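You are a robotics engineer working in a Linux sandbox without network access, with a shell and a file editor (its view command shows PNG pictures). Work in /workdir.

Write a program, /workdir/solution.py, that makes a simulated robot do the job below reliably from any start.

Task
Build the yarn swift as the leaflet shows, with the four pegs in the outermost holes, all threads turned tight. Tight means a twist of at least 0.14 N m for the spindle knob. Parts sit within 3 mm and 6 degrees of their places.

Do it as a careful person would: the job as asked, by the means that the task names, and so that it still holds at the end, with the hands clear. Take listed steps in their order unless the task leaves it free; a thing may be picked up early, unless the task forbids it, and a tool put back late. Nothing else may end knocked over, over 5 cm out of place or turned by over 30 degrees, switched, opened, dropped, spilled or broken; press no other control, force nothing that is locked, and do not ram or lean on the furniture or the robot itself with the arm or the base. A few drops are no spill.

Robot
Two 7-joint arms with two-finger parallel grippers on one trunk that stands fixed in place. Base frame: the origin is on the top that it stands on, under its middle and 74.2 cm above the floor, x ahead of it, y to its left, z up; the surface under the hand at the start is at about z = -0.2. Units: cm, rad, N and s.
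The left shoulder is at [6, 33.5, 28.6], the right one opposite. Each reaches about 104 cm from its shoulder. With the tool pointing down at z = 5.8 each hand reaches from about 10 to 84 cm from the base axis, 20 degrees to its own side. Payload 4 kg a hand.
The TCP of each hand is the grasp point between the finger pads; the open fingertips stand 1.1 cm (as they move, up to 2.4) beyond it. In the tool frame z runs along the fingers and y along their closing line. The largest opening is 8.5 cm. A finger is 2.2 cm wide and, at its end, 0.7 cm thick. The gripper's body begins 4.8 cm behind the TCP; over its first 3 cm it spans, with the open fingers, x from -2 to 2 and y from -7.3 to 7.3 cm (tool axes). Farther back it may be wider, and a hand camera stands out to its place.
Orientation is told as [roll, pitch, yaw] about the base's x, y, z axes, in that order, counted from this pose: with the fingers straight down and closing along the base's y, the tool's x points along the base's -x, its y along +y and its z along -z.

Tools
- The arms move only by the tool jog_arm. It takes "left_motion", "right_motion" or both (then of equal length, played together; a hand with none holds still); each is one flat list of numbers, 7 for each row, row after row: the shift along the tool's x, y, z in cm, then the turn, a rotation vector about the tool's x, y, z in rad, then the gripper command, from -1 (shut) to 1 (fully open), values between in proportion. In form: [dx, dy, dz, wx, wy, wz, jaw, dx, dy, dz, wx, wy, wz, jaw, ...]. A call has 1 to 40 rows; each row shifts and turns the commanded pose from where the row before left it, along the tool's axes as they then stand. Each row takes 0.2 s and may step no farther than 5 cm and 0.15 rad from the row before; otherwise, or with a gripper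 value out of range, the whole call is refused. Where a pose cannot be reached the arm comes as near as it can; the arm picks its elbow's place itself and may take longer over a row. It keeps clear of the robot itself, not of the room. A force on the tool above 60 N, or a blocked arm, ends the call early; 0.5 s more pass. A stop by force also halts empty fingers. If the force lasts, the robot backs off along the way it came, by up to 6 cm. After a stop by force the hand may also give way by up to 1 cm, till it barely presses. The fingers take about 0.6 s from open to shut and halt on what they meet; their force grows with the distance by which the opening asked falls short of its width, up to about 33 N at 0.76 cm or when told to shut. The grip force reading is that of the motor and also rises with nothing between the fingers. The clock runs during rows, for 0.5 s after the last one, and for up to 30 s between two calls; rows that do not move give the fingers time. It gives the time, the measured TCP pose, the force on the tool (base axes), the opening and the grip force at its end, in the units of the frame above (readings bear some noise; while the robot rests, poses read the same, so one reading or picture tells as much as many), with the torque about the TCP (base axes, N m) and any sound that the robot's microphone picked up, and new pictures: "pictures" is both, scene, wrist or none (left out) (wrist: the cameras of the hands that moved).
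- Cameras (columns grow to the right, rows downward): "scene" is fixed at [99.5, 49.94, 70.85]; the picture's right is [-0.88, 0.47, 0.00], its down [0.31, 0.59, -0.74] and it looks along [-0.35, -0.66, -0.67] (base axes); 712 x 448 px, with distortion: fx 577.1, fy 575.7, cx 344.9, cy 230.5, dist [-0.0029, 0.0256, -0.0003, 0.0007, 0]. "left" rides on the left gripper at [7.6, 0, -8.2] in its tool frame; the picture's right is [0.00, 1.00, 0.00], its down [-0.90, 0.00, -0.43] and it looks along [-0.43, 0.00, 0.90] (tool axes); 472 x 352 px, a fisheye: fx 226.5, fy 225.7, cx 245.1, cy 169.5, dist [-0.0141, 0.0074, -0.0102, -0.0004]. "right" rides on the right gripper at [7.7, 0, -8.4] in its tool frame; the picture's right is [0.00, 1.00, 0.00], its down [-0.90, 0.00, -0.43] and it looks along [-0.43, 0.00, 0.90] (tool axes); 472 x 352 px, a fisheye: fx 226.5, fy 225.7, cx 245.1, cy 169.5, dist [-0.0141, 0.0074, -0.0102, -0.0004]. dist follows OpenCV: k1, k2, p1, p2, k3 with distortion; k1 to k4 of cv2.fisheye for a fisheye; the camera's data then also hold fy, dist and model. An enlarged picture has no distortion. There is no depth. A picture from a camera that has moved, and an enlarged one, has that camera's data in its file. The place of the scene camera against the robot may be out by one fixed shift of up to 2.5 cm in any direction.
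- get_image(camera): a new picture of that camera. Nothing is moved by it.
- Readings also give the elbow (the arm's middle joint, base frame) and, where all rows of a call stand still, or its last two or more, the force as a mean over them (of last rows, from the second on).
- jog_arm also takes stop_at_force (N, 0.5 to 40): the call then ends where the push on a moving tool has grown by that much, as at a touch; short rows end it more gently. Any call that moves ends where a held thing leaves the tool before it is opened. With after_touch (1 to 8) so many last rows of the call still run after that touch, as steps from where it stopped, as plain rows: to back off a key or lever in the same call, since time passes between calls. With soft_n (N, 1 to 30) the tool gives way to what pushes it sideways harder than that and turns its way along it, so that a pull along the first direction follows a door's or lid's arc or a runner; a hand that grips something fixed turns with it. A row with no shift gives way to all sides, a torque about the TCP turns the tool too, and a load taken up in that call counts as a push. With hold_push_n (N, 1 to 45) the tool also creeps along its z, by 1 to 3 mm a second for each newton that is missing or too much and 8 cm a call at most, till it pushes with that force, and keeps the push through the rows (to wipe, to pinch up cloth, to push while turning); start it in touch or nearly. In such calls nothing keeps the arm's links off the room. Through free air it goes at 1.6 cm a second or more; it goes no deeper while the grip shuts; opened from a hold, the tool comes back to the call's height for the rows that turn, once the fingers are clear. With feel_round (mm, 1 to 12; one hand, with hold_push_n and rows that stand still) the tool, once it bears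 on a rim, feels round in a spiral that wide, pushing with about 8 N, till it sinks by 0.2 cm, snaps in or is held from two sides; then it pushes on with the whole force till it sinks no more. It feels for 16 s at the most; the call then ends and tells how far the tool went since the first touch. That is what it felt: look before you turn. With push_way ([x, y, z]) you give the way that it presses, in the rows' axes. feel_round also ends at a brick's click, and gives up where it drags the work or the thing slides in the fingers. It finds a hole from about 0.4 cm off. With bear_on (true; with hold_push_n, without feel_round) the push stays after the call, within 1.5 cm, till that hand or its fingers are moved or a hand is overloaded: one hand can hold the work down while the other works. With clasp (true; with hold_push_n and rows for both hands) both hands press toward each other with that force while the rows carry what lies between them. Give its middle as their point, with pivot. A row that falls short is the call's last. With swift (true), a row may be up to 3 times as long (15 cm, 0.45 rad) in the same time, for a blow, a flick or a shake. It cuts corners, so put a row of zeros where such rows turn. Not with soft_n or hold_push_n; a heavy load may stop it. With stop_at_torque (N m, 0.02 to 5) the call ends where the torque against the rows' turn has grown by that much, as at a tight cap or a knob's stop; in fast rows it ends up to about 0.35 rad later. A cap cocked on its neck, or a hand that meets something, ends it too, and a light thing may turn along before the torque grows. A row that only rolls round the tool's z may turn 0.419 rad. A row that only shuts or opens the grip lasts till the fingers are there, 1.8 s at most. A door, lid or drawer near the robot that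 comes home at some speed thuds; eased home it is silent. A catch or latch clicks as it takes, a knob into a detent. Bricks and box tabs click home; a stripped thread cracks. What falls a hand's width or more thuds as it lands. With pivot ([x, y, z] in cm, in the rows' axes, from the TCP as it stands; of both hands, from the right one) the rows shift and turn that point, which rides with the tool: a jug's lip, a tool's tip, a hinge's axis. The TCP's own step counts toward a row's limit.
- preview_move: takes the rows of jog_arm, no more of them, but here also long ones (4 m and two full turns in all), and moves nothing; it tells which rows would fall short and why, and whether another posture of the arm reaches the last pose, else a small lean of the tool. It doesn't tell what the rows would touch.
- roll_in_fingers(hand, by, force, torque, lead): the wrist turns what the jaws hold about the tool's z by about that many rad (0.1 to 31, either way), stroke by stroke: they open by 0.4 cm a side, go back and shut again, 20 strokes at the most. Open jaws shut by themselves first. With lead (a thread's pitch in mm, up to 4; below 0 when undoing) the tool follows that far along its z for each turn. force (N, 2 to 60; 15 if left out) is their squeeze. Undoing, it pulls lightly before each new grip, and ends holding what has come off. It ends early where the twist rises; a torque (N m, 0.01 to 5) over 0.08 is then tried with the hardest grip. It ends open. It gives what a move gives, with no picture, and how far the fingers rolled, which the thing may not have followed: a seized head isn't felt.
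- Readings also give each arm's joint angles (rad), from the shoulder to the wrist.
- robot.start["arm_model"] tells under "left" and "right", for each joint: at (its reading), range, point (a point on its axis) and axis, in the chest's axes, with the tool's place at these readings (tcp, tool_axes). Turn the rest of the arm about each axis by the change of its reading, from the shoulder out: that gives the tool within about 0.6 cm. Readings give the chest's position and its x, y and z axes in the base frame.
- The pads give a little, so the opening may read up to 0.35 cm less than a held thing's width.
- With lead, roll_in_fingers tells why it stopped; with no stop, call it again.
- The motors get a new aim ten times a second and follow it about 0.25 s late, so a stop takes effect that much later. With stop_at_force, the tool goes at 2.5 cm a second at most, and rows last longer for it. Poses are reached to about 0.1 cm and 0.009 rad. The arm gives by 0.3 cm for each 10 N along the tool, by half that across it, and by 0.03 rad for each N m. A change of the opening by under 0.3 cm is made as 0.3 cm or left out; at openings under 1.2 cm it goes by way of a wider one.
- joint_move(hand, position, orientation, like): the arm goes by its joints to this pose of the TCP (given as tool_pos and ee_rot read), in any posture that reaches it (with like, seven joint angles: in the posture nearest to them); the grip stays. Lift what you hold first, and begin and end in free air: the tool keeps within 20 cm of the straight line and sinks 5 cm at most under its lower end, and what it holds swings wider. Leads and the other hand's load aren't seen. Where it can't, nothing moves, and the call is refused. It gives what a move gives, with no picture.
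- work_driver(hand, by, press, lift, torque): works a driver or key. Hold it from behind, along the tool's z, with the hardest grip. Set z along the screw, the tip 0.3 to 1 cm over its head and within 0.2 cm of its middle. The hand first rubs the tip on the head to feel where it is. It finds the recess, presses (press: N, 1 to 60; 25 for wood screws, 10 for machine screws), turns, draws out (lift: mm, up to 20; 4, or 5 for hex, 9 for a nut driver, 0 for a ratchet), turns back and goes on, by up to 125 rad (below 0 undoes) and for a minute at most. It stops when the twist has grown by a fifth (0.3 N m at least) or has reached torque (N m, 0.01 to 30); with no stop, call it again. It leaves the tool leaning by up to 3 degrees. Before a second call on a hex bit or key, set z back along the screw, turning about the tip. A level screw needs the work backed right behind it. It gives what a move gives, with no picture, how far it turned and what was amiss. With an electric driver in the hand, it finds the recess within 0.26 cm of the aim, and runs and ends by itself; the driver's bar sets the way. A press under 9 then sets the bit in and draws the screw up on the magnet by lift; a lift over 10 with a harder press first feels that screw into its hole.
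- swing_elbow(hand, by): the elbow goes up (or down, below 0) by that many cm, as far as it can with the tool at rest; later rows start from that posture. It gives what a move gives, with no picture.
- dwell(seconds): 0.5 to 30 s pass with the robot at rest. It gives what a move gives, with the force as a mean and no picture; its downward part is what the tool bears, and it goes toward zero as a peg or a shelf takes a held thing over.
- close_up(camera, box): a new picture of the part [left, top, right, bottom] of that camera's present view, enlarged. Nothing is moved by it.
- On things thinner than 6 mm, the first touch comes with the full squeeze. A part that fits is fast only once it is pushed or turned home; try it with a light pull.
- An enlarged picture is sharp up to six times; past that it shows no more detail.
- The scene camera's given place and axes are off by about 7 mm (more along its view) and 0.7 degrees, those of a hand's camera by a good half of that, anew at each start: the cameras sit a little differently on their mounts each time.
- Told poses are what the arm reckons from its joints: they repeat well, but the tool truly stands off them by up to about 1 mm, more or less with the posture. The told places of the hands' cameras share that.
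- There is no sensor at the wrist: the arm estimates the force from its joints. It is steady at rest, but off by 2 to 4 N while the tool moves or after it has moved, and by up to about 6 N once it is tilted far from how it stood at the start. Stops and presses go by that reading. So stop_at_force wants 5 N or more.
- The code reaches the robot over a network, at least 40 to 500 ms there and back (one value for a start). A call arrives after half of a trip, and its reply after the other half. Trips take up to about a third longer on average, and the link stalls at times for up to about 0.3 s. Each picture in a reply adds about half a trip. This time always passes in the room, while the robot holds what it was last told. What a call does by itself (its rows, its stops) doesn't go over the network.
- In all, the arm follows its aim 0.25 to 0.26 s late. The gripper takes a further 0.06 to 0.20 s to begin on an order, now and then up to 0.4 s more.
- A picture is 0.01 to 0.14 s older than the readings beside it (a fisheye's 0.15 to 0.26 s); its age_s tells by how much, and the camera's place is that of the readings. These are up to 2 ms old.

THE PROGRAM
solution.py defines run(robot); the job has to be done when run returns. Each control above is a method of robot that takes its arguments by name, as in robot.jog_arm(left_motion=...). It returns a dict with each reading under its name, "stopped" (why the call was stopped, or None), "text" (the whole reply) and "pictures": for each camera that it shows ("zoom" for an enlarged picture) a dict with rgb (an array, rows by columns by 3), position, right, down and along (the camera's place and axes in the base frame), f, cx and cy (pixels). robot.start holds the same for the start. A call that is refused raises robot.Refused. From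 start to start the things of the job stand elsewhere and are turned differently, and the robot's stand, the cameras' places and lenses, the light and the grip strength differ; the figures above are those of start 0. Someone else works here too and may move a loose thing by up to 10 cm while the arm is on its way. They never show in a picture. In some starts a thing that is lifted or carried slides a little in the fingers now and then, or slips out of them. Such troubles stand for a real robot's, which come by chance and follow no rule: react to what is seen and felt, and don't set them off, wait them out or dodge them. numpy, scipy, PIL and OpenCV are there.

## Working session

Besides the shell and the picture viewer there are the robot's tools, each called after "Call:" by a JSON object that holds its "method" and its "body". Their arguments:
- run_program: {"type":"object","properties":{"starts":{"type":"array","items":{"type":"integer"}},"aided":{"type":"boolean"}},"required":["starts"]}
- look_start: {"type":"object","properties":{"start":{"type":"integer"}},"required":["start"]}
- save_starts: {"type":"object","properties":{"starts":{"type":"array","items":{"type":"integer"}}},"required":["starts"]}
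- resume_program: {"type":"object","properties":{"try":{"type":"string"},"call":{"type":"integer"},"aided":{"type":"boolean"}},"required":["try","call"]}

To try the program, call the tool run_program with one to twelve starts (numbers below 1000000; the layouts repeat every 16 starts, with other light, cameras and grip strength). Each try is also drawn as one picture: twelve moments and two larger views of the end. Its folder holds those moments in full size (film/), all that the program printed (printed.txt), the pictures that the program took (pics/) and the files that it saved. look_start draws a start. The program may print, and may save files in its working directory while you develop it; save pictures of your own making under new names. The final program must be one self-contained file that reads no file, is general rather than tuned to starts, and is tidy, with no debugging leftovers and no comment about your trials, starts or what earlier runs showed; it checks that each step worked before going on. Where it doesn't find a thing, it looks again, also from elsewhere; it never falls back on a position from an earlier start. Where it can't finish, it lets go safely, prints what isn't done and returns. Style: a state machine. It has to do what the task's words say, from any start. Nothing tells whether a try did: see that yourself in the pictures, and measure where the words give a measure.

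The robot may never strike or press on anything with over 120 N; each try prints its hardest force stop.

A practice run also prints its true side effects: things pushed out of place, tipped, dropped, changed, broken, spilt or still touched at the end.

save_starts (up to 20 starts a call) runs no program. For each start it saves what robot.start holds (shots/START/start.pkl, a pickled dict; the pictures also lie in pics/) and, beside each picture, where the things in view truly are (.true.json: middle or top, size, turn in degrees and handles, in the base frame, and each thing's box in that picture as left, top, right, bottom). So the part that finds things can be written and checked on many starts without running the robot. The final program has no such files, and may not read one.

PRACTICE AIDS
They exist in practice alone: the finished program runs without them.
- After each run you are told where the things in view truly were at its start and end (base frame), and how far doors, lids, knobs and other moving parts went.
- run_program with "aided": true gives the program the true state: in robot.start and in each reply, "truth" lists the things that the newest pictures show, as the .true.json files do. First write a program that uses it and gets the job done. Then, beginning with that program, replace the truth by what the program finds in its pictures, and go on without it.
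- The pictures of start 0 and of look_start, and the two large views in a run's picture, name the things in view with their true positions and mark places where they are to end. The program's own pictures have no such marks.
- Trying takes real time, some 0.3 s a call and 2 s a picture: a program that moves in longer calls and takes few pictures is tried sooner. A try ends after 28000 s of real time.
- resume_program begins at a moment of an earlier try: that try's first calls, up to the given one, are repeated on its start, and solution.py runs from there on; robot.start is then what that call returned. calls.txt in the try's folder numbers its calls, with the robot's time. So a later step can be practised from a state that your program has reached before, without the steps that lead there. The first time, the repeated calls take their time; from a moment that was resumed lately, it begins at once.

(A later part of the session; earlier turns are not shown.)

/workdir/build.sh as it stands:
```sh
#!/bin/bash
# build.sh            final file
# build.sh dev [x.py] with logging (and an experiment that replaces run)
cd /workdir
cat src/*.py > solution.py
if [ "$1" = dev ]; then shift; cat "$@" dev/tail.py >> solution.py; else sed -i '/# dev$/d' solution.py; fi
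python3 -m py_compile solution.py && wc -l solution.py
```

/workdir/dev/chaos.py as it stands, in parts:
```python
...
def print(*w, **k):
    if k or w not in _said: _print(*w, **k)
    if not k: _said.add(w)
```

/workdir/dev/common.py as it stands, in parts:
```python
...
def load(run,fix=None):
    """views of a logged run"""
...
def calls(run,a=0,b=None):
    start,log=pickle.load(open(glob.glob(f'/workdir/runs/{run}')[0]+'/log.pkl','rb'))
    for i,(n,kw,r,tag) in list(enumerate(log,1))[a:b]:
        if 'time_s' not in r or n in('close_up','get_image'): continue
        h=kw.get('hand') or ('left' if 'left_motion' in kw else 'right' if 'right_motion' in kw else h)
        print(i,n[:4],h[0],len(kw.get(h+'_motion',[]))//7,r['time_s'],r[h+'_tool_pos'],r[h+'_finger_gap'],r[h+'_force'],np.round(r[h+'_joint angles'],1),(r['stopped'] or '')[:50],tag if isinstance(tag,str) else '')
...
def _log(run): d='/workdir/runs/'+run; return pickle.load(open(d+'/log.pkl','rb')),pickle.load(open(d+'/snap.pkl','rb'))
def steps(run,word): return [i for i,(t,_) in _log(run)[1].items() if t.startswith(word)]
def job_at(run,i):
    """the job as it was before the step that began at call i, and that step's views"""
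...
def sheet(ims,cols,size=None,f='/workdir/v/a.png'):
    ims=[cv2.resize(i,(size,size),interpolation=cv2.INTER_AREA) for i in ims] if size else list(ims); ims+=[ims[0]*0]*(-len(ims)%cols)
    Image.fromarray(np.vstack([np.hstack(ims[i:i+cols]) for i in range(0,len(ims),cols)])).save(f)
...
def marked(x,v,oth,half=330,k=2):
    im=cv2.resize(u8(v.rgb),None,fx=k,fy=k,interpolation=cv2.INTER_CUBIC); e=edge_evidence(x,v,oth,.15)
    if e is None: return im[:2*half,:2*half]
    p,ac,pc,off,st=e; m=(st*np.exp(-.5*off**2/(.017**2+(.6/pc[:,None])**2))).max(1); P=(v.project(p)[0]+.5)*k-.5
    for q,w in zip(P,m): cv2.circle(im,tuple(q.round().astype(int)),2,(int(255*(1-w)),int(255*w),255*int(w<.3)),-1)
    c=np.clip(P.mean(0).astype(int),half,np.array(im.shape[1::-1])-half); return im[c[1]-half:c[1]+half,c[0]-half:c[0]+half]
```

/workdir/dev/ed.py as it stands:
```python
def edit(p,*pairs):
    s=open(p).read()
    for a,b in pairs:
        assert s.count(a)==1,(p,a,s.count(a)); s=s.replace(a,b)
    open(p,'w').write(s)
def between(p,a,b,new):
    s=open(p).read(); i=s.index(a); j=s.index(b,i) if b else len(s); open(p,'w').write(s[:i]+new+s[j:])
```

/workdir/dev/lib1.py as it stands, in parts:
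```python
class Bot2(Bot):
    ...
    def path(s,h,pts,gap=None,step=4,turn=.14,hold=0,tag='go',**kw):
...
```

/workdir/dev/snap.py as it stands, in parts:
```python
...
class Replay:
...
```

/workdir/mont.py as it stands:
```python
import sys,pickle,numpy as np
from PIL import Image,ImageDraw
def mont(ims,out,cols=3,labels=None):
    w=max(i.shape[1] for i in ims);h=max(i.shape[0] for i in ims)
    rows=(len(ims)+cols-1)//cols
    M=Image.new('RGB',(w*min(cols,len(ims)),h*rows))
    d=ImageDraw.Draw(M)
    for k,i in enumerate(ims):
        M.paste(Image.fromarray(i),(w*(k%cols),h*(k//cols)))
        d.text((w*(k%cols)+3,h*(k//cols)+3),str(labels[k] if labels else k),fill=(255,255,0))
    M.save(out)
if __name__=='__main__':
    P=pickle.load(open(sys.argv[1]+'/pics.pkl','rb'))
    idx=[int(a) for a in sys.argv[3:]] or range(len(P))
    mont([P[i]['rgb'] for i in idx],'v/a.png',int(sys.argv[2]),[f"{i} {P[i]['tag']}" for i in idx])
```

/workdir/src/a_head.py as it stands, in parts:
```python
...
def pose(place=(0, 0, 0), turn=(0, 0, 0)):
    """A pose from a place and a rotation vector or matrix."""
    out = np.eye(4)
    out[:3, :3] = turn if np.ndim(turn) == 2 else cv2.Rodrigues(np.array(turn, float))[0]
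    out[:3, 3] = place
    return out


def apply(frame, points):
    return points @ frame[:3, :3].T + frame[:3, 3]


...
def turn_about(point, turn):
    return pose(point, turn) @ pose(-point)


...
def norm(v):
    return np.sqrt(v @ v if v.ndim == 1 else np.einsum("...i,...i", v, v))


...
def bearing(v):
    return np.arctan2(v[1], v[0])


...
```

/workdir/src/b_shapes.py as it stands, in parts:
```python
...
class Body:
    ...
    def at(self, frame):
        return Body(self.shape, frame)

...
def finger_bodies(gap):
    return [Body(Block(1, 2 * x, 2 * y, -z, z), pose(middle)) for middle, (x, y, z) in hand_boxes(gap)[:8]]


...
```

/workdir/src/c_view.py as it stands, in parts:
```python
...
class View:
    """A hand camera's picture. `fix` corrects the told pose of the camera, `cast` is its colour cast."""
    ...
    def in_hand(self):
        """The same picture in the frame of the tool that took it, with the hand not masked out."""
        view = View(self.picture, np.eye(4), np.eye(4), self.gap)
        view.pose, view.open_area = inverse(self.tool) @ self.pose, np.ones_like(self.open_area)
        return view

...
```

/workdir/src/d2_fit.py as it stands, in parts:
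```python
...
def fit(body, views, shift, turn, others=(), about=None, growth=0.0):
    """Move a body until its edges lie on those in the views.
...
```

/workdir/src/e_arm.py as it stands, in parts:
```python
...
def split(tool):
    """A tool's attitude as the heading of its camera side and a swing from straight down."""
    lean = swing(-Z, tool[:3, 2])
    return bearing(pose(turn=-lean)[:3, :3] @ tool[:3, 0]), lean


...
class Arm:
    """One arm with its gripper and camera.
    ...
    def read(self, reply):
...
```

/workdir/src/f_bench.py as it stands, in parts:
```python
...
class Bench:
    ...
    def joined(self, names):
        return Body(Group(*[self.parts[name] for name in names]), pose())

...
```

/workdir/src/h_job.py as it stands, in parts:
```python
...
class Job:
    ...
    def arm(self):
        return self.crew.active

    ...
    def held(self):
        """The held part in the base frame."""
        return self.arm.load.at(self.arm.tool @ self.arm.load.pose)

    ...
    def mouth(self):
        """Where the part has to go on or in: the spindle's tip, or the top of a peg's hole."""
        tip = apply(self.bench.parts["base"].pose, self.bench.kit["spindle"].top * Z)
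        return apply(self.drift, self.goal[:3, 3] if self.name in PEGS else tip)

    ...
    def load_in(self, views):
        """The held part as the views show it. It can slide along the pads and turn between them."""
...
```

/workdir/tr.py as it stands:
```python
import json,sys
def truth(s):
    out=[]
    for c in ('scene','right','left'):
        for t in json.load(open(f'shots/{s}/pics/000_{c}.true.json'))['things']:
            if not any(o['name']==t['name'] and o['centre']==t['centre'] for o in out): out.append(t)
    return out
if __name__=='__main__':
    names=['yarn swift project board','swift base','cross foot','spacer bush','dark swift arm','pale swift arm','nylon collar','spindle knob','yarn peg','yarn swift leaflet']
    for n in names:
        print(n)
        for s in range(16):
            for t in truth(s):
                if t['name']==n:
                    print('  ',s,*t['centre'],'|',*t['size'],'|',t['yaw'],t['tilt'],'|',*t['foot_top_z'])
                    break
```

```bash
cd /workdir && python3 - <<'E'
import glob,json,re
for d in sorted(glob.glob('runs/049_*')+glob.glob('runs/050_*')+glob.glob('runs/052_*')):
    f=[json.load(open(f'{d}/pics/000_{h}.json'))['f'] for h in('left','right')]
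    L=[l.split()[-1] for l in open(d+'/calls.txt')]
    s=''.join({'jog_arm':'j','close_up':'C','get_image':'G','dwell':'d'}.get(x,'') for x in L)
    k=s.rfind('d')
    print(d[5:],f,'entries before knob done',len(re.findall('(?=CjCjjjC)',s[:k])),'peg entries',len(re.findall('(?=CjCjjjC)',s[k:])))
E
grep -A8 "align peg [14]" runs/048_start69/notes.txt | cut -c1-120; sed -n 150,215p src/b_shapes.py; grep -n "SIDESTEP" src/*.py; grep -n "close_up(" src/*.py
```

```text
049_start308 [226.5, 226.5] entries before knob done 5 peg entries 4
049_start309 [226.5, 226.5] entries before knob done 5 peg entries 4
049_start310 [226.5, 226.5] entries before knob done 5 peg entries 4
049_start311 [226.5, 226.5] entries before knob done 5 peg entries 4
049_start312 [226.5, 226.5] entries before knob done 7 peg entries 5
049_start313 [226.5, 226.5] entries before knob done 5 peg entries 4
049_start314 [226.5, 226.5] entries before knob done 6 peg entries 4
049_start315 [226.5, 226.5] entries before knob done 6 peg entries 5
049_start316 [226.5, 226.5] entries before knob done 5 peg entries 4
049_start317 [226.5, 226.5] entries before knob done 5 peg entries 4
049_start318 [226.5, 226.5] entries before knob done 5 peg entries 4
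049_start319 [226.5, 226.5] entries before knob done 5 peg entries 4
050_start320 [226.5, 226.5] entries before knob done 5 peg entries 4
050_start321 [226.5, 226.5] entries before knob done 5 peg entries 6
050_start322 [226.5, 226.5] entries before knob done 6 peg entries 4
050_start323 [226.5, 226.5] entries before knob done 5 peg entries 4
050_start327 [226.5, 226.5] entries before knob done 5 peg entries 4
050_start328 [226.5, 226.5] entries before knob done 5 peg entries 5
050_start329 [226.5, 226.5] entries before knob done 5 peg entries 5
050_start332 [226.5, 226.5] entries before knob done 5 peg entries 4
050_start333 [226.5, 226.5] entries before knob done 5 peg entries 4
050_start336 [226.5, 226.5] entries before knob done 0 peg entries 0
050_start337 [226.5, 226.5] entries before knob done 5 peg entries 4
050_start338 [226.5, 226.5] entries before knob done 5 peg entries 4
052_start336 [226.5, 226.5] entries before knob done 5 peg entries 4
052_start400 [226.5, 226.5] entries before knob done 5 peg entries 4
052_start401 [226.5, 226.5] entries before knob done 5 peg entries 4
052_start402 [226.5, 226.5] entries before knob done 5 peg entries 16
052_start403 [226.5, 226.5] entries before knob done 5 peg entries 4
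052_start404 [226.5, 226.5] entries before knob done 7 peg entries 4
052_start405 [226.5, 226.5] entries before knob done 5 peg entries 4
052_start406 [226.5, 226.5] entries before knob done 5 peg entries 5
052_start412 [226.5, 226.5] entries before knob done 5 peg entries 4
052_start413 [226.5, 226.5] entries before knob done 5 peg entries 4
052_start414 [226.5, 226.5] entries before knob done 5 peg entries 4
052_start415 [226.5, 226.5] entries before knob done 6 peg entries 4
== 565 align peg 1
load [-0.154  0.088  0.025] [-0.001 -0.004 -0.   ] 0.39
load [-0.197  0.057  0.053] [ 0.001 -0.007  0.001] 0.38
load [-0.178  0.074  0.043] [-0.    -0.005  0.   ] 0.37
host [-0.07  -0.215 -1.055] [-0.    -0.     0.002] 0.55
== 569 enter peg 1
enter depth 0.85 [-0.011 -0.   ] [ 1.3 -0.2 -0.5]
load [ 0.057 -0.013 -0.003] [ 0.     0.001 -0.001] 0.51
net depth 0.9
--
== 652 align peg 4
load [-0.12   0.08   0.029] [-0.    -0.004  0.   ] 0.54
load [-0.084  0.064 -0.012] [-0.    -0.004  0.   ] 0.49
load [-0.103  0.072  0.008] [-0.    -0.004  0.   ] 0.5
host [ 0.068 -0.028 -1.061] [ 0. -0.  0.] 0.62
== 656 enter peg 4
enter depth 0.93 [-0.024 -0.056] [ 1.2 -1.8  0.6]
load [ 0.049 -0.031  0.012] [0.004 0.002 0.001] 0.59
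net depth 0.87
    def __init__(self, *bodies):
        self.bodies = bodies
        self.skin = np.vstack([body.skin for body in bodies])
        self.half = np.ptp(self.skin, axis=0) / 2
        self.middle = self.skin.min(0) + self.half

    def edges(self, eye):
        return np.vstack([body.edges(eye) for body in self.bodies])

    def distance(self, points):
        return np.min([body.distance(points) for body in self.bodies], axis=0)


def kit(scale):
    """The shapes of the kit. A part's origin is the middle of the face that it sits on."""
    bore = [(0, 0.45)]
    holes = bore + [(side * place, 0.5) for side in (-1, 1) for place in (12, 15, 18)]

    def sleeve(radius, height):
        return Turned(scale, (0.55, 0), (radius, 0), (radius, height - 0.04), (radius - 0.04, height),
                      (0.55, height), (0.45, height - 0.1), (0.45, 0.1))

    rack = Body(Block(scale, 3.6, 27, 0, 2), pose(37.25 * scale * X))
    spindle = Turned(scale, (0, 1), (0.4, 1), (0.4, 9.1), (0.295, 9.2), (0, 9.2))
    return {
        "board": Group(Body(Block(scale, 82, 33, -1, 0, rim=0.4), pose()), rack),
        "base": Group(Body(Bar(scale, 26, 1, []), pose()), Body(spindle, pose())),
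        "spindle": spindle,
        "cross foot": Bar(scale, 26, -1, bore),
        "dark arm": Bar(scale, 40, 1, holes),
        "pale arm": Bar(scale, 40, -1, holes),
        "bush": sleeve(1.59, 2.8),
        "collar": sleeve(1.49, 1.0),
        "knob": Turned(scale, (0.52, 0), (1.68, 0), (1.645, 2.2), (0, 2.2), (0, 1.6), (0.45, 1.6), flutes=0.035),
        "peg": Turned(scale, (0, -1.6), (0.37, -1.6), (0.47, -1.5), (0.47, 0), (1.1, 0), (1.1, 0.4),
                      (0.7, 1.25), (0.7, 8.0), (1.1, 8.5), (0.95, 9.08), (0.5, 9.6), (0, 9.6)),
    }


@dataclass(eq=False)
class Body:
    """A shape at a pose. `support` is the share of its edges that pictures bore out."""
    shape: object
    pose: np.ndarray
    support: float = 0.0
    growth: float = 1.0

    @property
    def place(self):
        return self.pose[:3, 3]

    @property
    def middle(self):
        return apply(self.pose, self.shape.middle)

    @property
    def skin(self):
        return apply(self.pose, self.shape.skin)

    @property
    def core(self):
        return apply(self.pose, self.shape.core)

    def solids(self):
        if not isinstance(self.shape, Group):
            return [self]
src/f_bench.py:193:SIDESTEP = 4.0
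src/f_bench.py:250:    return SIDESTEP if final else 1.0
src/f_bench.py:317:    onward = {arm: min(9, best_stance(arm, ends, second, relief, grip_width(shape), SIDESTEP)[0]) for arm in arms}
src/h_job.py:179:        near_side = np.copysign(SIDESTEP, (inverse(self.over(0.0)) @ arm.aim)[1, 3])
src/e_arm.py:171:    def close_up(self, points, margin):
src/e_arm.py:181:        return self.view_of(self.robot.close_up(camera=self.side, box=box)["pictures"]["zoom"])
src/g_crew.py:86:            views.append(arm.close_up(body.skin, 2.0))
src/h_job.py:146:        giver.load = self.load_in([giver.close_up(apply(giver.tool, 5 * X), 8.0)])
src/h_job.py:169:        arm.load = self.load_in([arm.close_up(self.held.middle, 8.0)])
src/h_job.py:183:            views.append(arm.close_up([self.mouth(), self.held.place, apply(self.held.pose, arm.load.shape.top * Z)], 3.0))
src/h_job.py:204:        views = [arm.close_up([self.mouth(), self.held.middle], 4.0)]
```

```bash
cd /workdir && cat > dev/t57.py <<'E'
exec(open('/workdir/dev/common.py').read())
for run in sys.argv[1:]:
    (start,log),S=_log(run); p=start['pictures']['left']; print(run,{k:np.round(p[k],4).tolist() for k in('f','cx','cy','dist')},p['rgb'].shape,Arm(Replay(start,log,0),'left').mount[:3,2:].T)
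    seen=set()
    for n,kw,r,tag in log:
        if n=='close_up' and tag.split()[0] in('align','enter') and not tag[-1] in '234':
            z=r['pictures']['zoom']; print('  ',tag,kw['box'],z['rgb'].shape[:2],z['f'],z['cx'],z['cy'])
E
python3 dev/t57.py 053_start402 048_start67; for s in 052_start400 052_start401 052_start402 052_start403 050_start321; do cat runs/$s/pics/000_left.json; echo; done
```

```text
053_start402 {'f': 226.5, 'cx': 245.1, 'cy': 169.5, 'dist': [-0.0141, 0.0074, -0.0102, -0.0004]} (352, 472, 3) [[-0.429 -0.     0.903]
 [ 7.533  0.037 -8.455]]
   align cross foot [120, 57, 301, 238] (472, 472) 483.2 335.9 301.0
   align cross foot [181, 56, 364, 239] (472, 472) 483.5 156.7 300.3
   enter cross foot [162, 67, 321, 227] (472, 472) 593.9 247.6 307.9
   align bush [123, 128, 301, 306] (472, 472) 470.2 334.3 97.6
   align bush [181, 128, 360, 307] (472, 472) 473.8 159.8 97.1
   enter bush [170, 147, 313, 290] (472, 472) 645.0 248.7 69.0
   align dark arm [116, 61, 311, 256] (472, 472) 443.9 321.6 267.1
   align dark arm [181, 61, 377, 256] (472, 472) 440.9 144.1 267.1
   enter dark arm [169, 80, 326, 237] (472, 472) 614.4 227.8 271.7
   align pale arm [92, 27, 326, 261] (472, 472) 324.5 325.9 301.7
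   align pale arm [168, 27, 402, 261] (472, 472) 320.2 136.9 302.0
   enter pale arm [142, 44, 353, 255] (472, 472) 410.2 229.4 287.8
   align collar [123, 124, 304, 305] (472, 472) 464.2 328.8 106.0
   align collar [189, 124, 369, 305] (472, 472) 462.3 136.6 105.8
   enter collar [169, 144, 325, 301] (472, 472) 572.7 229.6 69.5
   align knob [118, 126, 308, 317] (472, 472) 421.0 327.2 92.6
   align knob [185, 128, 373, 316] (472, 472) 427.5 138.5 89.8
   align peg 1 [131, 72, 411, 352] (472, 472) 162.1 124.2 124.2
   align peg 1 [82, 72, 362, 352] (472, 472) 220.6 296.8 133.4
   enter peg 1 [157, 120, 341, 304] (472, 472) 471.5 224.3 117.9
048_start67 {'f': 226.5, 'cx': 245.1, 'cy': 169.5, 'dist': [-0.0141, 0.0074, -0.0102, -0.0004]} (352, 472, 3) [[-0.431 -0.     0.902]
 [ 7.54   0.03  -8.47 ]]
{"position": [36.61, 12.94, 40.48], "right": [-0.0007, 1.0, 0.0005], "down": [0.9022, 0.0004, 0.4313], "along": [0.4313, 0.0008, -0.9022], "f": 226.5, "cx": 245.1, "cy": 169.5, "fy": 225.7, "dist": [-0.0141, 0.0074, -0.0102, -0.0004], "model": "fisheye", "age_s": 0.217}
{"position": [39.17, 27.71, 34.49], "right": [-0.0004, 1.0, -0.001], "down": [0.9038, 0.0008, 0.428], "along": [0.428, -0.0008, -0.9038], "f": 226.5, "cx": 245.1, "cy": 169.5, "fy": 225.7, "dist": [-0.0141, 0.0074, -0.0102, -0.0004], "model": "fisheye", "age_s": 0.203}
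{"position": [39.66, 41.37, 41.16], "right": [0.0019, 1.0, 0.0029], "down": [0.9022, -0.0029, 0.4312], "along": [0.4312, 0.0017, -0.9022], "f": 226.5, "cx": 245.1, "cy": 169.5, "fy": 225.7, "dist": [-0.0141, 0.0074, -0.0102, -0.0004], "model": "fisheye", "age_s": 0.23}
{"position": [24.88, 71.33, 38.12], "right": [0.0011, 1.0, 0.001], "down": [0.9032, -0.0014, 0.4291], "along": [0.4291, 0.0005, -0.9032], "f": 226.5, "cx": 245.1, "cy": 169.5, "fy": 225.7, "dist": [-0.0141, 0.0074, -0.0102, -0.0004], "model": "fisheye", "age_s": 0.209}
{"position": [38.39, 29.02, 37.68], "right": [0.0021, 1.0, -0.0003], "down": [0.9022, -0.0018, 0.4312], "along": [0.4312, -0.0012, -0.9022], "f": 226.5, "cx": 245.1, "cy": 169.5, "fy": 225.7, "dist": [-0.0141, 0.0074, -0.0102, -0.0004], "model": "fisheye", "age_s": 0.206}Traceback (most recent call last):
  File "/workdir/dev/t57.py", line 6, in <module>
    if n=='close_up' and tag.split()[0] in('align','enter') and not tag[-1] in '234':
                         ~~~~~~~~~~~^^^
IndexError: list index out of range
```

```bash
cd /workdir && cat > dev/t58.py <<'E'
exec(open('/workdir/dev/common.py').read())
def note(*w): pass
j,V0=job_at('053_start402',444); a=j.arm; load0=a.load
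def view(k):
    p=json.load(open(f'/workdir/runs/052_start402/pics/{k}_zoom.json')); p['rgb']=np.array(Image.open(f'/workdir/runs/052_start402/pics/{k}_zoom.png').convert('RGB'))
    v=View(p,a.fix,np.eye(4),a.gap,load0,a.cast); v.tool=v.told@inverse(a.mount); return v
ims=[]
for ks in((450,452,456),(459,461,465),(469,471,475),(482,484,488),(512,514,518),(521,523,528),(544,546,550),(576,578,582),(608,610,614)):
    V=[view(k) for k in ks]; a.load=load0; a.tool=V[1].tool; L=j.load_in(V[:2]); a.tool=V[2].tool; E=j.load_in(V[2:])
    tip=apply(V[2].tool@E.pose,-1.5*Z); name='dark arm' if ks[0]==482 else 'pale arm'
    b=j.bench; arm=b.parts[name]; holes=[apply(arm.pose,np.array([s*18,0,2])*b.scale) for s in(-1,1)]; h=min(holes,key=lambda h:norm(h-tip))
    host=b.joined([name]).at(turn_about(b.axis,(bearing(tip-b.axis)-bearing(h-b.axis))*Z)); out=[]
    for W in(V[:2],V[:1],V[1:2],V[2:]):
        H=host
        for d in(.5,.15): H=fit(H,W,(d,d,.2),d/15*Z,[],H.pose@pose(h))
        out.append((np.round(apply(H.pose,h)-tip,2),round(float(H.support),2)))
    print(ks,'align',L.place,round(L.support,2),'enter',E.place,round(E.support,2),'\n    hole-tip',*out)
    if ks[0] in(450,512): ims+=[marked(L,V[0].in_hand(),finger_bodies(1.36),200,3),marked(L,V[1].in_hand(),finger_bodies(1.36),200,3),marked(E,V[2].in_hand(),finger_bodies(1.36),200,1.4)]
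sheet(ims,3)
E
export OMP_NUM_THREADS=1; python3 dev/t58.py
```

```text
(450, 452, 456) align [-0.563 -0.082  4.768] 0.37 enter [-0.655  0.071  4.828] 0.55 
    hole-tip (array([ 0.19, -0.01,  1.  ]), 0.36) (array([0.12, 0.03, 0.84]), 0.33) (array([ 0.16, -0.07,  1.18]), 0.45) (array([ 0.16, -0.01,  0.43]), 0.66)
(459, 461, 465) align [-0.566 -0.079  4.772] 0.38 enter [-0.655  0.074  4.824] 0.55 
    hole-tip (array([ 0.18, -0.02,  0.91]), 0.36) (array([ 0.17, -0.04,  1.04]), 0.43) (array([ 0.16, -0.04,  0.84]), 0.34) (array([ 0.15, -0.01,  0.38]), 0.68)
(469, 471, 475) align [-0.574 -0.061  4.764] 0.38 enter [-0.656  0.075  4.825] 0.55 
    hole-tip (array([0.2 , 0.05, 0.91]), 0.36) (array([0.19, 0.02, 1.03]), 0.43) (array([0.17, 0.06, 0.81]), 0.33) (array([ 0.15, -0.  ,  0.41]), 0.66)
(482, 484, 488) align [-0.702  0.12   4.836] 0.33 enter [-0.647  0.075  4.82 ] 0.44 
    hole-tip (array([-0.06, -0.  ,  0.91]), 0.43) (array([-0.05, -0.04,  0.86]), 0.44) (array([-0.11,  0.1 ,  0.62]), 0.47) (array([ 0.02, -0.03,  0.91]), 0.52)
(512, 514, 518) align [-0.607 -0.084  4.82 ] 0.39 enter [-0.733  0.083  4.856] 0.55 
    hole-tip (array([ 0.24, -0.06,  0.98]), 0.36) (array([ 0.22, -0.06,  0.91]), 0.32) (array([ 0.23, -0.08,  1.11]), 0.43) (array([ 0.17, -0.02,  0.39]), 0.67)
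(521, 523, 528) align [-0.638 -0.079  4.813] 0.39 enter [-0.731  0.079  4.853] 0.54 
    hole-tip (array([ 0.22, -0.03,  0.9 ]), 0.36) (array([ 0.2 , -0.08,  1.1 ]), 0.44) (array([ 0.21, -0.05,  0.86]), 0.34) (array([ 0.17, -0.01,  0.37]), 0.66)
(544, 546, 550) align [-0.637 -0.086  4.808] 0.38 enter [-0.73   0.079  4.858] 0.54 
    hole-tip (array([0.26, 0.06, 0.93]), 0.35) (array([0.17, 0.1 , 0.74]), 0.33) (array([0.24, 0.02, 1.07]), 0.44) (array([0.21, 0.01, 0.31]), 0.66)
(576, 578, 582) align [-0.651 -0.085  4.8  ] 0.39 enter [-0.733  0.079  4.855] 0.55 
    hole-tip (array([0.22, 0.  , 0.91]), 0.33) (array([0.04, 0.14, 0.68]), 0.33) (array([ 0.21, -0.01,  0.98]), 0.43) (array([0.17, 0.01, 0.32]), 0.68)
(608, 610, 614) align [-0.649 -0.085  4.85 ] 0.32 enter [-0.744  0.078  4.877] 0.45 
    hole-tip (array([ 0.05, -0.12,  0.91]), 0.53) (array([ 0.05, -0.07,  1.08]), 0.53) (array([ 0.07, -0.14,  0.99]), 0.55) (array([ 0.01, -0.04,  0.98]), 0.78)
```

View /workdir/v/a.png

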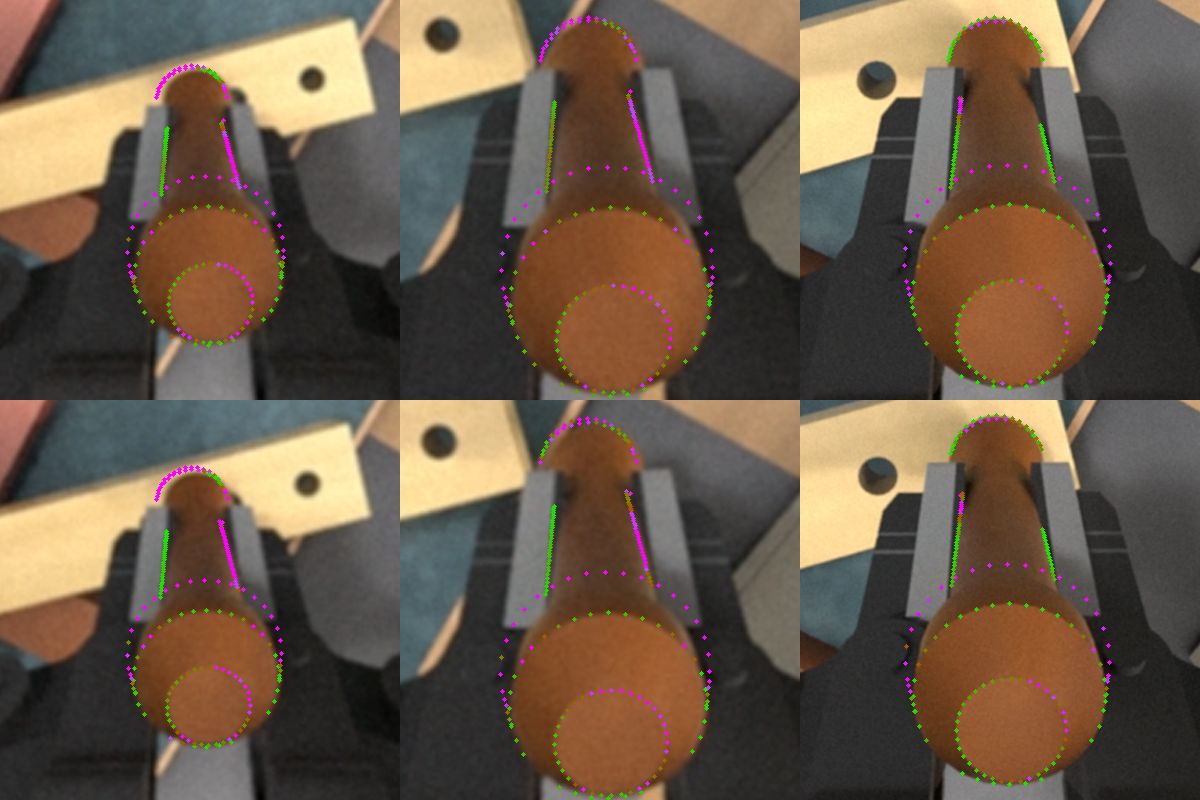

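```bash
cd /workdir && python3 - <<'E'
import sys; sys.path.insert(0,'dev')
from ed import edit
edit('src/h_job.py',("""            views.append(arm.close_up([self.mouth(), self.held.place, apply(self.held.pose, arm.load.shape.top * Z)], 3.0))
""","""            # A peg's head is so near the camera that framing it with a margin would undo the enlargement.
            waist = apply(self.held.pose, 0.55 * arm.load.shape.top * Z)
            views.append(arm.close_up([self.mouth(), self.held.place, waist], 3.0))
"""))
E
grep -n "\.top\b" src/*.py; cat > dev/t59.py <<'E'
exec(open('/workdir/dev/common.py').read())
class R:
    def close_up(s,camera,box): print(box,end=' '); raise StopIteration
for i in steps('053_start402','align'):
    j,V=job_at('053_start402',i); a=j.arm; a.robot=R(); print(j.name,end=' ')
    for v in V:
        a.tool=v.tool
        try: a.close_up([j.mouth(),j.held.place,apply(j.held.pose,.55*a.load.shape.top*Z)],3.)
        except StopIteration: pass
    print()
E
python3 dev/t59.py; ./build.sh dev
```

```text
src/b_shapes.py:58:        self.radius, self.top = self.profile.max(0)
src/b_shapes.py:60:        self.middle = Z * (self.top + self.bottom) / 2
src/b_shapes.py:61:        self.half = np.array([self.radius, self.radius, (self.top - self.bottom) / 2])
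src/b_shapes.py:100:        self.middle, self.bottom, self.top = scale * Z, 0.0, 2.0 * scale
src/b_shapes.py:132:        self.bottom, self.top = scale * bottom, scale * top
src/b_shapes.py:133:        self.middle = Z * (self.top + self.bottom) / 2
src/b_shapes.py:137:        self.lines = np.vstack([rectangle(inset - x, x - inset, y - inset, self.top, x / 60 + 0.2)
src/f_bench.py:88:            local[..., 2] = np.where(over, block.shape.top, local[..., 2])
src/f_bench.py:211:    return 2 * (shape.radius - shape.distance(np.array([shape.radius * X + shape.top / 2 * Z]))[0])
src/f_bench.py:218:    return [share * shape.top * Z for share in ((0.38, 0.5, 0.65) if name in PEGS else (0.5,))]
src/f_bench.py:229:        head = apply(inverse(grip), 0.885 * shape.top * Z)
src/f_bench.py:230:        return abs(head[0]) > 1.75 and apply(grip, hand_skin(width)[0])[:, 2].max() < 0.8 * shape.top
src/f_bench.py:244:        spins += [pose(shape.top * Z, np.pi * X) @ spin for spin in spins]
src/h_job.py:184:            waist = apply(self.held.pose, 0.55 * arm.load.shape.top * Z)
src/h_job.py:397:        tip = apply(self.bench.parts["base"].pose, self.bench.kit["spindle"].top * Z)
cross foot [124, 61, 297, 234] [185, 60, 360, 235] 
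bush [128, 133, 295, 299] [187, 133, 355, 300] 
dark arm [121, 65, 306, 251] [186, 65, 372, 251] 
pale arm [99, 30, 319, 250] [174, 30, 395, 250] 
collar [124, 123, 302, 301] [190, 123, 368, 301] 
knob [122, 124, 305, 307] [188, 125, 369, 306] 
peg 1 [178, 118, 364, 304] [127, 118, 315, 306] 
peg 2 [178, 119, 364, 305] [126, 118, 315, 306] 
peg 3 [178, 119, 364, 305] [125, 118, 315, 307] 
peg 4 [178, 118, 365, 306] [126, 118, 315, 307] 
2109 solution.py
```

Call:
{"method": "run_program", "body": {"starts": [402,321,407,408,409,410], "aided": true}}

```text
start 402: the program ran to its end; ended at 1314 s after 547 calls; force stops 0; side effects: none; picture: runs/054_start402/film.png
truly, at the start (base frame, cm): cross foot middle [67.6, -18.8, 1.1], turned 92.0 degrees; spacer bush middle [53.0, -23.0, 1.4], turned 92.0 degrees; dark swift arm middle [53.4, 5.9, 1.1], turned 85.0 degrees; pale swift arm middle [46.0, -12.6, 1.1], turned 85.0 degrees; nylon collar middle [64.6, 7.2, 0.6], turned 50.0 degrees; yarn peg middle [71.4, 39.5, 5.8], turned 85.0 degrees; yarn peg middle [64.8, 40.0, 5.8], turned 85.0 degrees; yarn peg middle [58.3, 40.5, 5.8], turned 85.0 degrees; yarn peg middle [51.7, 41.1, 5.8], turned 85.0 degrees; spindle knob middle [59.2, -13.2, 1.2], turned -66.0 degrees; yarn swift leaflet middle [22.7, -3.9, 12.0], turned 77.0 degrees; duster middle [45.6, 62.4, 0.7], its own corners [[51.2, 59.9, 0.4], [51.3, 68.1, -0.8], [37.1, 56.5, -0.8], [41.7, 48.9, -0.6]], 32% lying open; swift base middle [59.9, 19.4, 4.4], turned 85.0 degrees; yarn swift project board middle [58.8, 5.3, 0.6], turned 85.0 degrees
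truly, at the end (base frame, cm): cross foot middle [59.8, 19.4, 1.1], turned -2.0 degrees; dark swift arm middle [59.8, 19.4, 5.6], turned -49.0 degrees; pale swift arm middle [59.8, 19.3, 5.6], turned -139.0 degrees; nylon collar middle [59.8, 19.4, 7.0], turned 53.0 degrees; yarn peg middle [72.6, 30.4, 10.3], turned 71.0 degrees; yarn peg middle [48.6, 32.1, 10.3], turned 101.0 degrees; yarn peg middle [71.0, 6.6, 10.3], turned 26.0 degrees; yarn peg middle [47.0, 8.2, 10.3], turned 56.0 degrees; spindle knob middle [59.8, 19.4, 8.7], turned 152.0 degrees; purple band t-shirt middle [35.5, -52.6, 3.5], its own corners (two of the hem, then the upper outer ends) [[48.6, -53.7, -0.4], [34.6, -55.0, -0.7], [46.8, -41.2, -0.7], [42.9, -59.6, -0.7]], the middle of its top edge [23.0, -48.7, -0.3], 13% lying open; duster middle [45.6, 62.4, 0.7], its own corners [[51.2, 59.9, 0.4], [51.3, 68.1, -0.8], [37.1, 56.5, -0.8], [41.7, 48.9, -0.6]], 32% lying open
cross foot: it is no longer where it was
The swift is built.
real 1960 cpu 189 calls 547 from 7788

start 321: the program ran to its end; ended at 1131 s after 537 calls; force stops 0; side effects: none; picture: runs/054_start321/film.png
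truly, at the start (base frame, cm): cross foot middle [69.9, -28.3, 1.2], turned 78.0 degrees; spacer bush middle [56.2, -13.5, 1.5], turned -63.0 degrees; dark swift arm middle [50.8, -20.2, 1.2], turned 86.0 degrees; pale swift arm middle [43.7, -19.7, 1.2], turned 86.0 degrees; nylon collar middle [56.9, -6.3, 0.7], turned -49.0 degrees; yarn peg middle [68.7, 32.6, 5.9], turned 86.0 degrees; yarn peg middle [62.1, 33.0, 5.9], turned 86.0 degrees; yarn peg middle [55.5, 33.5, 5.9], turned 86.0 degrees; yarn peg middle [49.0, 34.0, 5.9], turned 86.0 degrees; spindle knob middle [72.1, -11.0, 1.0], turned 67.0 degrees; yarn swift leaflet middle [23.3, -4.4, 12.8], turned 90.0 degrees; yarn swift project board middle [56.4, -1.7, 0.7], turned 86.0 degrees; swift base middle [57.4, 12.4, 4.5], turned 86.0 degrees; duster middle [42.7, 55.3, 0.8], its own corners [[48.3, 52.9, 0.5], [48.3, 61.1, -0.7], [34.2, 49.4, -0.7], [38.9, 41.8, -0.5]], 32% lying open
truly, at the end (base frame, cm): cross foot middle [57.4, 12.4, 1.2], turned -3.0 degrees; dark swift arm middle [57.4, 12.4, 5.7], turned 131.0 degrees; pale swift arm middle [57.4, 12.4, 5.7], turned 40.0 degrees; nylon collar middle [57.4, 12.4, 7.1], turned -35.0 degrees; yarn peg middle [46.4, 25.3, 10.4], turned 115.0 degrees; yarn peg middle [70.3, 23.3, 10.4], turned 55.0 degrees; yarn peg middle [44.5, 1.4, 10.4], turned -19.0 degrees; yarn peg middle [68.4, -0.5, 10.4], turned 101.0 degrees; spindle knob middle [57.4, 12.4, 8.8], turned 89.0 degrees; duster middle [42.7, 55.3, 0.8], its own corners [[48.3, 52.9, 0.5], [48.3, 61.1, -0.7], [34.2, 49.4, -0.7], [38.9, 41.8, -0.5]], 32% lying open; purple band t-shirt middle [33.7, -59.8, 3.6], its own corners (two of the hem, then the upper outer ends) [[46.7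, -60.7, -0.3], [32.7, -62.2, -0.6], [44.8, -48.3, -0.6], [41.1, -66.7, -0.6]], the middle of its top edge [21.1, -56.0, -0.2], 13% lying open
knob: stopped in row 9 (right hand): the held thing left the tool; the commanded pose is now the measured one
The swift is built.
real 1745 cpu 172 calls 537 from 7792

start 407: the program ran to its end; ended at 1189 s after 539 calls; force stops 0; side effects: none; picture: runs/054_start407/film.png
truly, at the start (base frame, cm): cross foot middle [75.1, -31.2, 1.4], turned -94.0 degrees; spacer bush middle [63.4, -13.3, 2.0], turned 15.0 degrees; dark swift arm middle [54.2, -26.5, 1.6], turned 95.0 degrees; pale swift arm middle [48.4, -32.0, 1.6], turned 91.0 degrees; nylon collar middle [65.9, -29.3, 1.1], turned 144.0 degrees; yarn peg middle [63.7, 27.9, 6.2], turned 95.0 degrees; yarn peg middle [57.2, 27.3, 6.2], turned 95.0 degrees; yarn peg middle [50.7, 26.8, 6.2], turned 95.0 degrees; yarn peg middle [44.1, 26.2, 6.2], turned 95.0 degrees; spindle knob middle [62.3, -8.2, 1.7], turned 2.0 degrees; yarn swift leaflet middle [26.5, -22.2, 13.4], turned 93.0 degrees; swift base middle [55.7, 6.4, 4.9], turned 95.0 degrees; yarn swift project board middle [56.8, -7.5, 1.1], turned 95.0 degrees
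truly, at the end (base frame, cm): cross foot middle [55.9, 6.3, 1.6], turned -176.0 degrees; spacer bush middle [55.9, 6.3, 3.8], turned -16.0 degrees; dark swift arm middle [55.9, 6.3, 6.1], turned -42.0 degrees; pale swift arm middle [55.9, 6.3, 6.0], turned 49.0 degrees; nylon collar middle [55.9, 6.3, 7.4], turned 170.0 degrees; yarn peg middle [43.3, 17.4, 10.7], turned 138.0 degrees; yarn peg middle [67.0, 18.9, 10.7], turned 123.0 degrees; yarn peg middle [44.7, -6.3, 10.7], turned 4.0 degrees; yarn peg middle [68.4, -4.8, 10.7], turned 18.0 degrees; spindle knob middle [55.9, 6.3, 9.1], turned -94.0 degrees; duster middle [34.5, 46.7, 1.2], its own corners [[40.5, 45.2, 0.9], [39.2, 53.3, -0.2], [27.1, 39.5, -0.2], [32.9, 32.8, 0.0]], 32% lying open; purple band t-shirt middle [43.4, -68.4, 4.1], its own corners (two of the hem, then the upper outer ends) [[56.5, -67.3, 0.2], [42.9, -70.9, -0.1], [52.6, -55.3, -0.2], [51.9, -74.1, -0.2]], the middle of its top edge [30.4, -66.6, 0.2], 13% lying open; yarn swift leaflet middle [26.5, -22.2, 13.4], turned 93.0 degrees
The swift is built.
real 1918 cpu 172 calls 539 from 7826

start 408: the program ran to its end; ended at 1198 s after 615 calls; force stops 0; side effects: none; picture: runs/054_start408/film.png
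truly, at the start (base frame, cm): cross foot middle [76.6, -3.9, 0.6], turned -89.0 degrees; spacer bush middle [64.7, -0.4, 1.4], turned -126.0 degrees; dark swift arm middle [54.3, -22.2, 1.0], turned 91.0 degrees; pale swift arm middle [47.0, -10.8, 1.0], turned -94.0 degrees; nylon collar middle [62.7, -31.5, 0.5], turned 172.0 degrees; yarn peg middle [69.9, 36.3, 5.7], turned 90.0 degrees; yarn peg middle [63.3, 36.3, 5.7], turned 90.0 degrees; yarn peg middle [56.8, 36.3, 5.7], turned 90.0 degrees; yarn peg middle [50.3, 36.4, 5.7], turned 90.0 degrees; spindle knob middle [68.1, -11.0, 1.1], turned 73.0 degrees; yarn swift leaflet middle [27.4, -16.8, 12.7], turned 99.0 degrees; swift base middle [60.1, 15.7, 4.4], turned 90.0 degrees; yarn swift project board middle [60.1, 1.7, 0.5], turned 90.0 degrees; duster middle [42.5, 57.6, 0.6], its own corners [[48.2, 55.6, 0.4], [47.6, 63.8, -0.8], [34.4, 51.1, -0.8], [39.6, 43.9, -0.6]], 32% lying open
truly, at the end (base frame, cm): cross foot middle [60.3, 15.7, 1.0], turned 180.0 degrees; dark swift arm middle [60.3, 15.7, 5.5], turned 135.0 degrees; pale swift arm middle [60.3, 15.7, 5.5], turned 45.0 degrees; nylon collar middle [60.3, 15.7, 6.9], turned -135.0 degrees; yarn peg middle [72.2, 27.5, 10.1], turned 90.0 degrees; yarn peg middle [48.4, 27.6, 10.1], turned 15.0 degrees; yarn peg middle [48.4, 3.8, 10.1], turned -15.0 degrees; yarn peg middle [72.1, 3.9, 10.1], turned 105.0 degrees; spindle knob middle [60.3, 15.7, 8.5], turned 117.0 degrees; purple band t-shirt middle [41.5, -57.8, 3.5], its own corners (two of the hem, then the upper outer ends) [[54.6, -57.9, -0.4], [40.7, -60.3, -0.7], [51.8, -45.6, -0.8], [49.4, -64.2, -0.8]], the middle of its top edge [28.7, -54.9, -0.4], 13% lying open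; duster middle [42.5, 57.6, 0.6], its own corners [[48.2, 55.6, 0.4], [47.6, 63.8, -0.8], [34.4, 51.1, -0.8], [39.6, 43.9, -0.6]], 32% lying open
collar: it doesn't go on in this grip
The swift is built.
real 1878 cpu 202 calls 615 from 7825

start 409: the program ran to its end; ended at 1301 s after 645 calls; force stops 0; side effects: none; picture: runs/054_start409/film.png
truly, at the start (base frame, cm): cross foot middle [80.2, -20.7, 1.8], turned -56.0 degrees; spacer bush middle [65.9, -17.2, 2.2], turned 13.0 degrees; dark swift arm middle [60.0, -23.3, 1.8], turned 135.0 degrees; pale swift arm middle [54.9, -28.5, 1.8], turned 135.0 degrees; nylon collar middle [55.9, 1.1, 1.3], turned -45.0 degrees; yarn peg middle [30.7, 26.6, 6.7], turned 135.0 degrees; yarn peg middle [25.9, 21.7, 6.7], turned 135.0 degrees; yarn peg middle [21.1, 16.8, 6.7], turned 135.0 degrees; yarn peg middle [16.2, 12.0, 6.7], turned 135.0 degrees; spindle knob middle [52.0, -7.6, 1.9], turned 18.0 degrees; swift base middle [38.9, 4.0, 5.3], turned 135.0 degrees; yarn swift leaflet middle [36.3, -39.8, 12.5], turned 130.0 degrees; yarn swift project board middle [49.3, -6.4, 1.3], turned 135.0 degrees
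truly, at the end (base frame, cm): cross foot middle [38.9, 4.1, 1.8], turned 34.0 degrees; spacer bush middle [38.9, 4.1, 4.1], turned 92.0 degrees; dark swift arm middle [38.9, 4.1, 6.5], turned 158.0 degrees; pale swift arm middle [38.9, 4.1, 6.5], turned -112.0 degrees; nylon collar middle [38.9, 4.1, 7.9], turned -48.0 degrees; yarn peg middle [30.8, 26.5, 6.7], turned 135.0 degrees; yarn peg middle [26.0, 21.7, 6.7], turned 135.0 degrees; yarn peg middle [21.1, 16.8, 6.7], turned 135.0 degrees; yarn peg middle [16.3, 11.9, 6.7], turned 135.0 degrees; spindle knob middle [38.9, 4.1, 9.7], turned -117.0 degrees; swift base middle [38.9, 4.1, 5.3], turned 124.0 degrees; yarn swift project board middle [49.3, -6.4, 1.3], turned 135.0 degrees; yarn swift leaflet middle [36.3, -39.8, 12.5], turned 130.0 degrees
knob: its seat isn't where it was
knob: the fingers didn't get down to it
knob: the fingers didn't get down to it
knob: the fingers didn't get down to it
knob: the fingers didn't get down to it
knob: the fingers didn't get down to it
knob: the fingers didn't get down to it
knob: the fingers didn't get down to it
knob: the fingers didn't get down to it
knob: the fingers didn't get down to it
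knob: the fingers didn't get down to it
knob: the fingers didn't get down to it
knob: the fingers didn't get down to it
knob: the fingers didn't get down to it
Not done: knob, peg 1, peg 2, peg 3, peg 4
real 2662 cpu 233 calls 645 from 7805

start 410: the program ran to its end; ended at 1579 s after 664 calls; force stops 0; side effects: none; picture: runs/054_start410/film.png
truly, at the start (base frame, cm): cross foot middle [67.4, -26.7, 1.2], turned 87.0 degrees; spacer bush middle [70.0, -3.7, 1.6], turned -48.0 degrees; dark swift arm middle [51.7, -17.7, 1.2], turned 89.0 degrees; pale swift arm middle [46.2, -20.3, 1.2], turned 87.0 degrees; nylon collar middle [61.5, -21.0, 0.7], turned -95.0 degrees; yarn peg middle [70.1, 32.0, 5.9], turned 87.0 degrees; yarn peg middle [63.6, 32.3, 5.9], turned 87.0 degrees; yarn peg middle [57.1, 32.7, 5.9], turned 87.0 degrees; yarn peg middle [50.5, 33.0, 5.9], turned 87.0 degrees; spindle knob middle [61.1, -30.0, 1.3], turned -79.0 degrees; yarn swift leaflet middle [27.9, -21.3, 11.6], turned 92.0 degrees; swift base middle [59.2, 11.8, 4.5], turned 87.0 degrees; yarn swift project board middle [58.4, -2.3, 0.7], turned 87.0 degrees; duster middle [43.9, 54.6, 0.8], its own corners [[49.5, 52.2, 0.5], [49.4, 60.4, -0.6], [35.5, 48.4, -0.6], [40.3, 41.0, -0.5]], 32% lying open
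truly, at the end (base frame, cm): cross foot middle [59.5, 11.6, 1.2], turned -5.0 degrees; spacer bush middle [59.5, 11.6, 3.4], turned 33.0 degrees; dark swift arm middle [59.5, 11.6, 5.7], turned -51.0 degrees; pale swift arm middle [59.5, 11.6, 5.6], turned 39.0 degrees; nylon collar middle [59.5, 11.6, 7.1], turned -69.0 degrees; yarn peg middle [70.2, 31.9, 5.9], turned 87.0 degrees; yarn peg middle [63.7, 32.3, 5.9], turned 87.0 degrees; yarn peg middle [61.0, 26.5, 1.2], turned 85.0 degrees; yarn peg middle [70.0, -1.5, 10.3], turned 114.0 degrees; spindle knob middle [59.5, 11.6, 8.7], turned 44.0 degrees; swift base middle [59.5, 11.6, 4.5], turned 83.0 degrees; yarn swift project board middle [58.5, -2.3, 0.7], turned 87.0 degrees; duster middle [43.9, 54.6, 0.8], its own corners [[49.5, 52.2, 0.5], [49.4, 60.4, -0.6], [35.5, 48.4, -0.6], [40.3, 41.0, -0.5]], 32% lying open
peg 2: stopped in row 6 (left hand): the held thing left the tool; the commanded pose is now the measured one
peg 2: it can't be gripped where it is
peg 2: it can't be gripped where it is
peg 2: it can't be gripped where it is
peg 2: it can't be gripped where it is
peg 2: it can't be gripped where it is
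peg 2: it can't be gripped where it is
peg 2: it can't be gripped where it is
peg 2: it can't be gripped where it is
peg 2: it can't be gripped where it is
peg 2: it can't be gripped where it is
peg 2: it can't be gripped where it is
Not done: peg 2, peg 3, peg 4
real 2465 cpu 466 calls 664 from 7802
```

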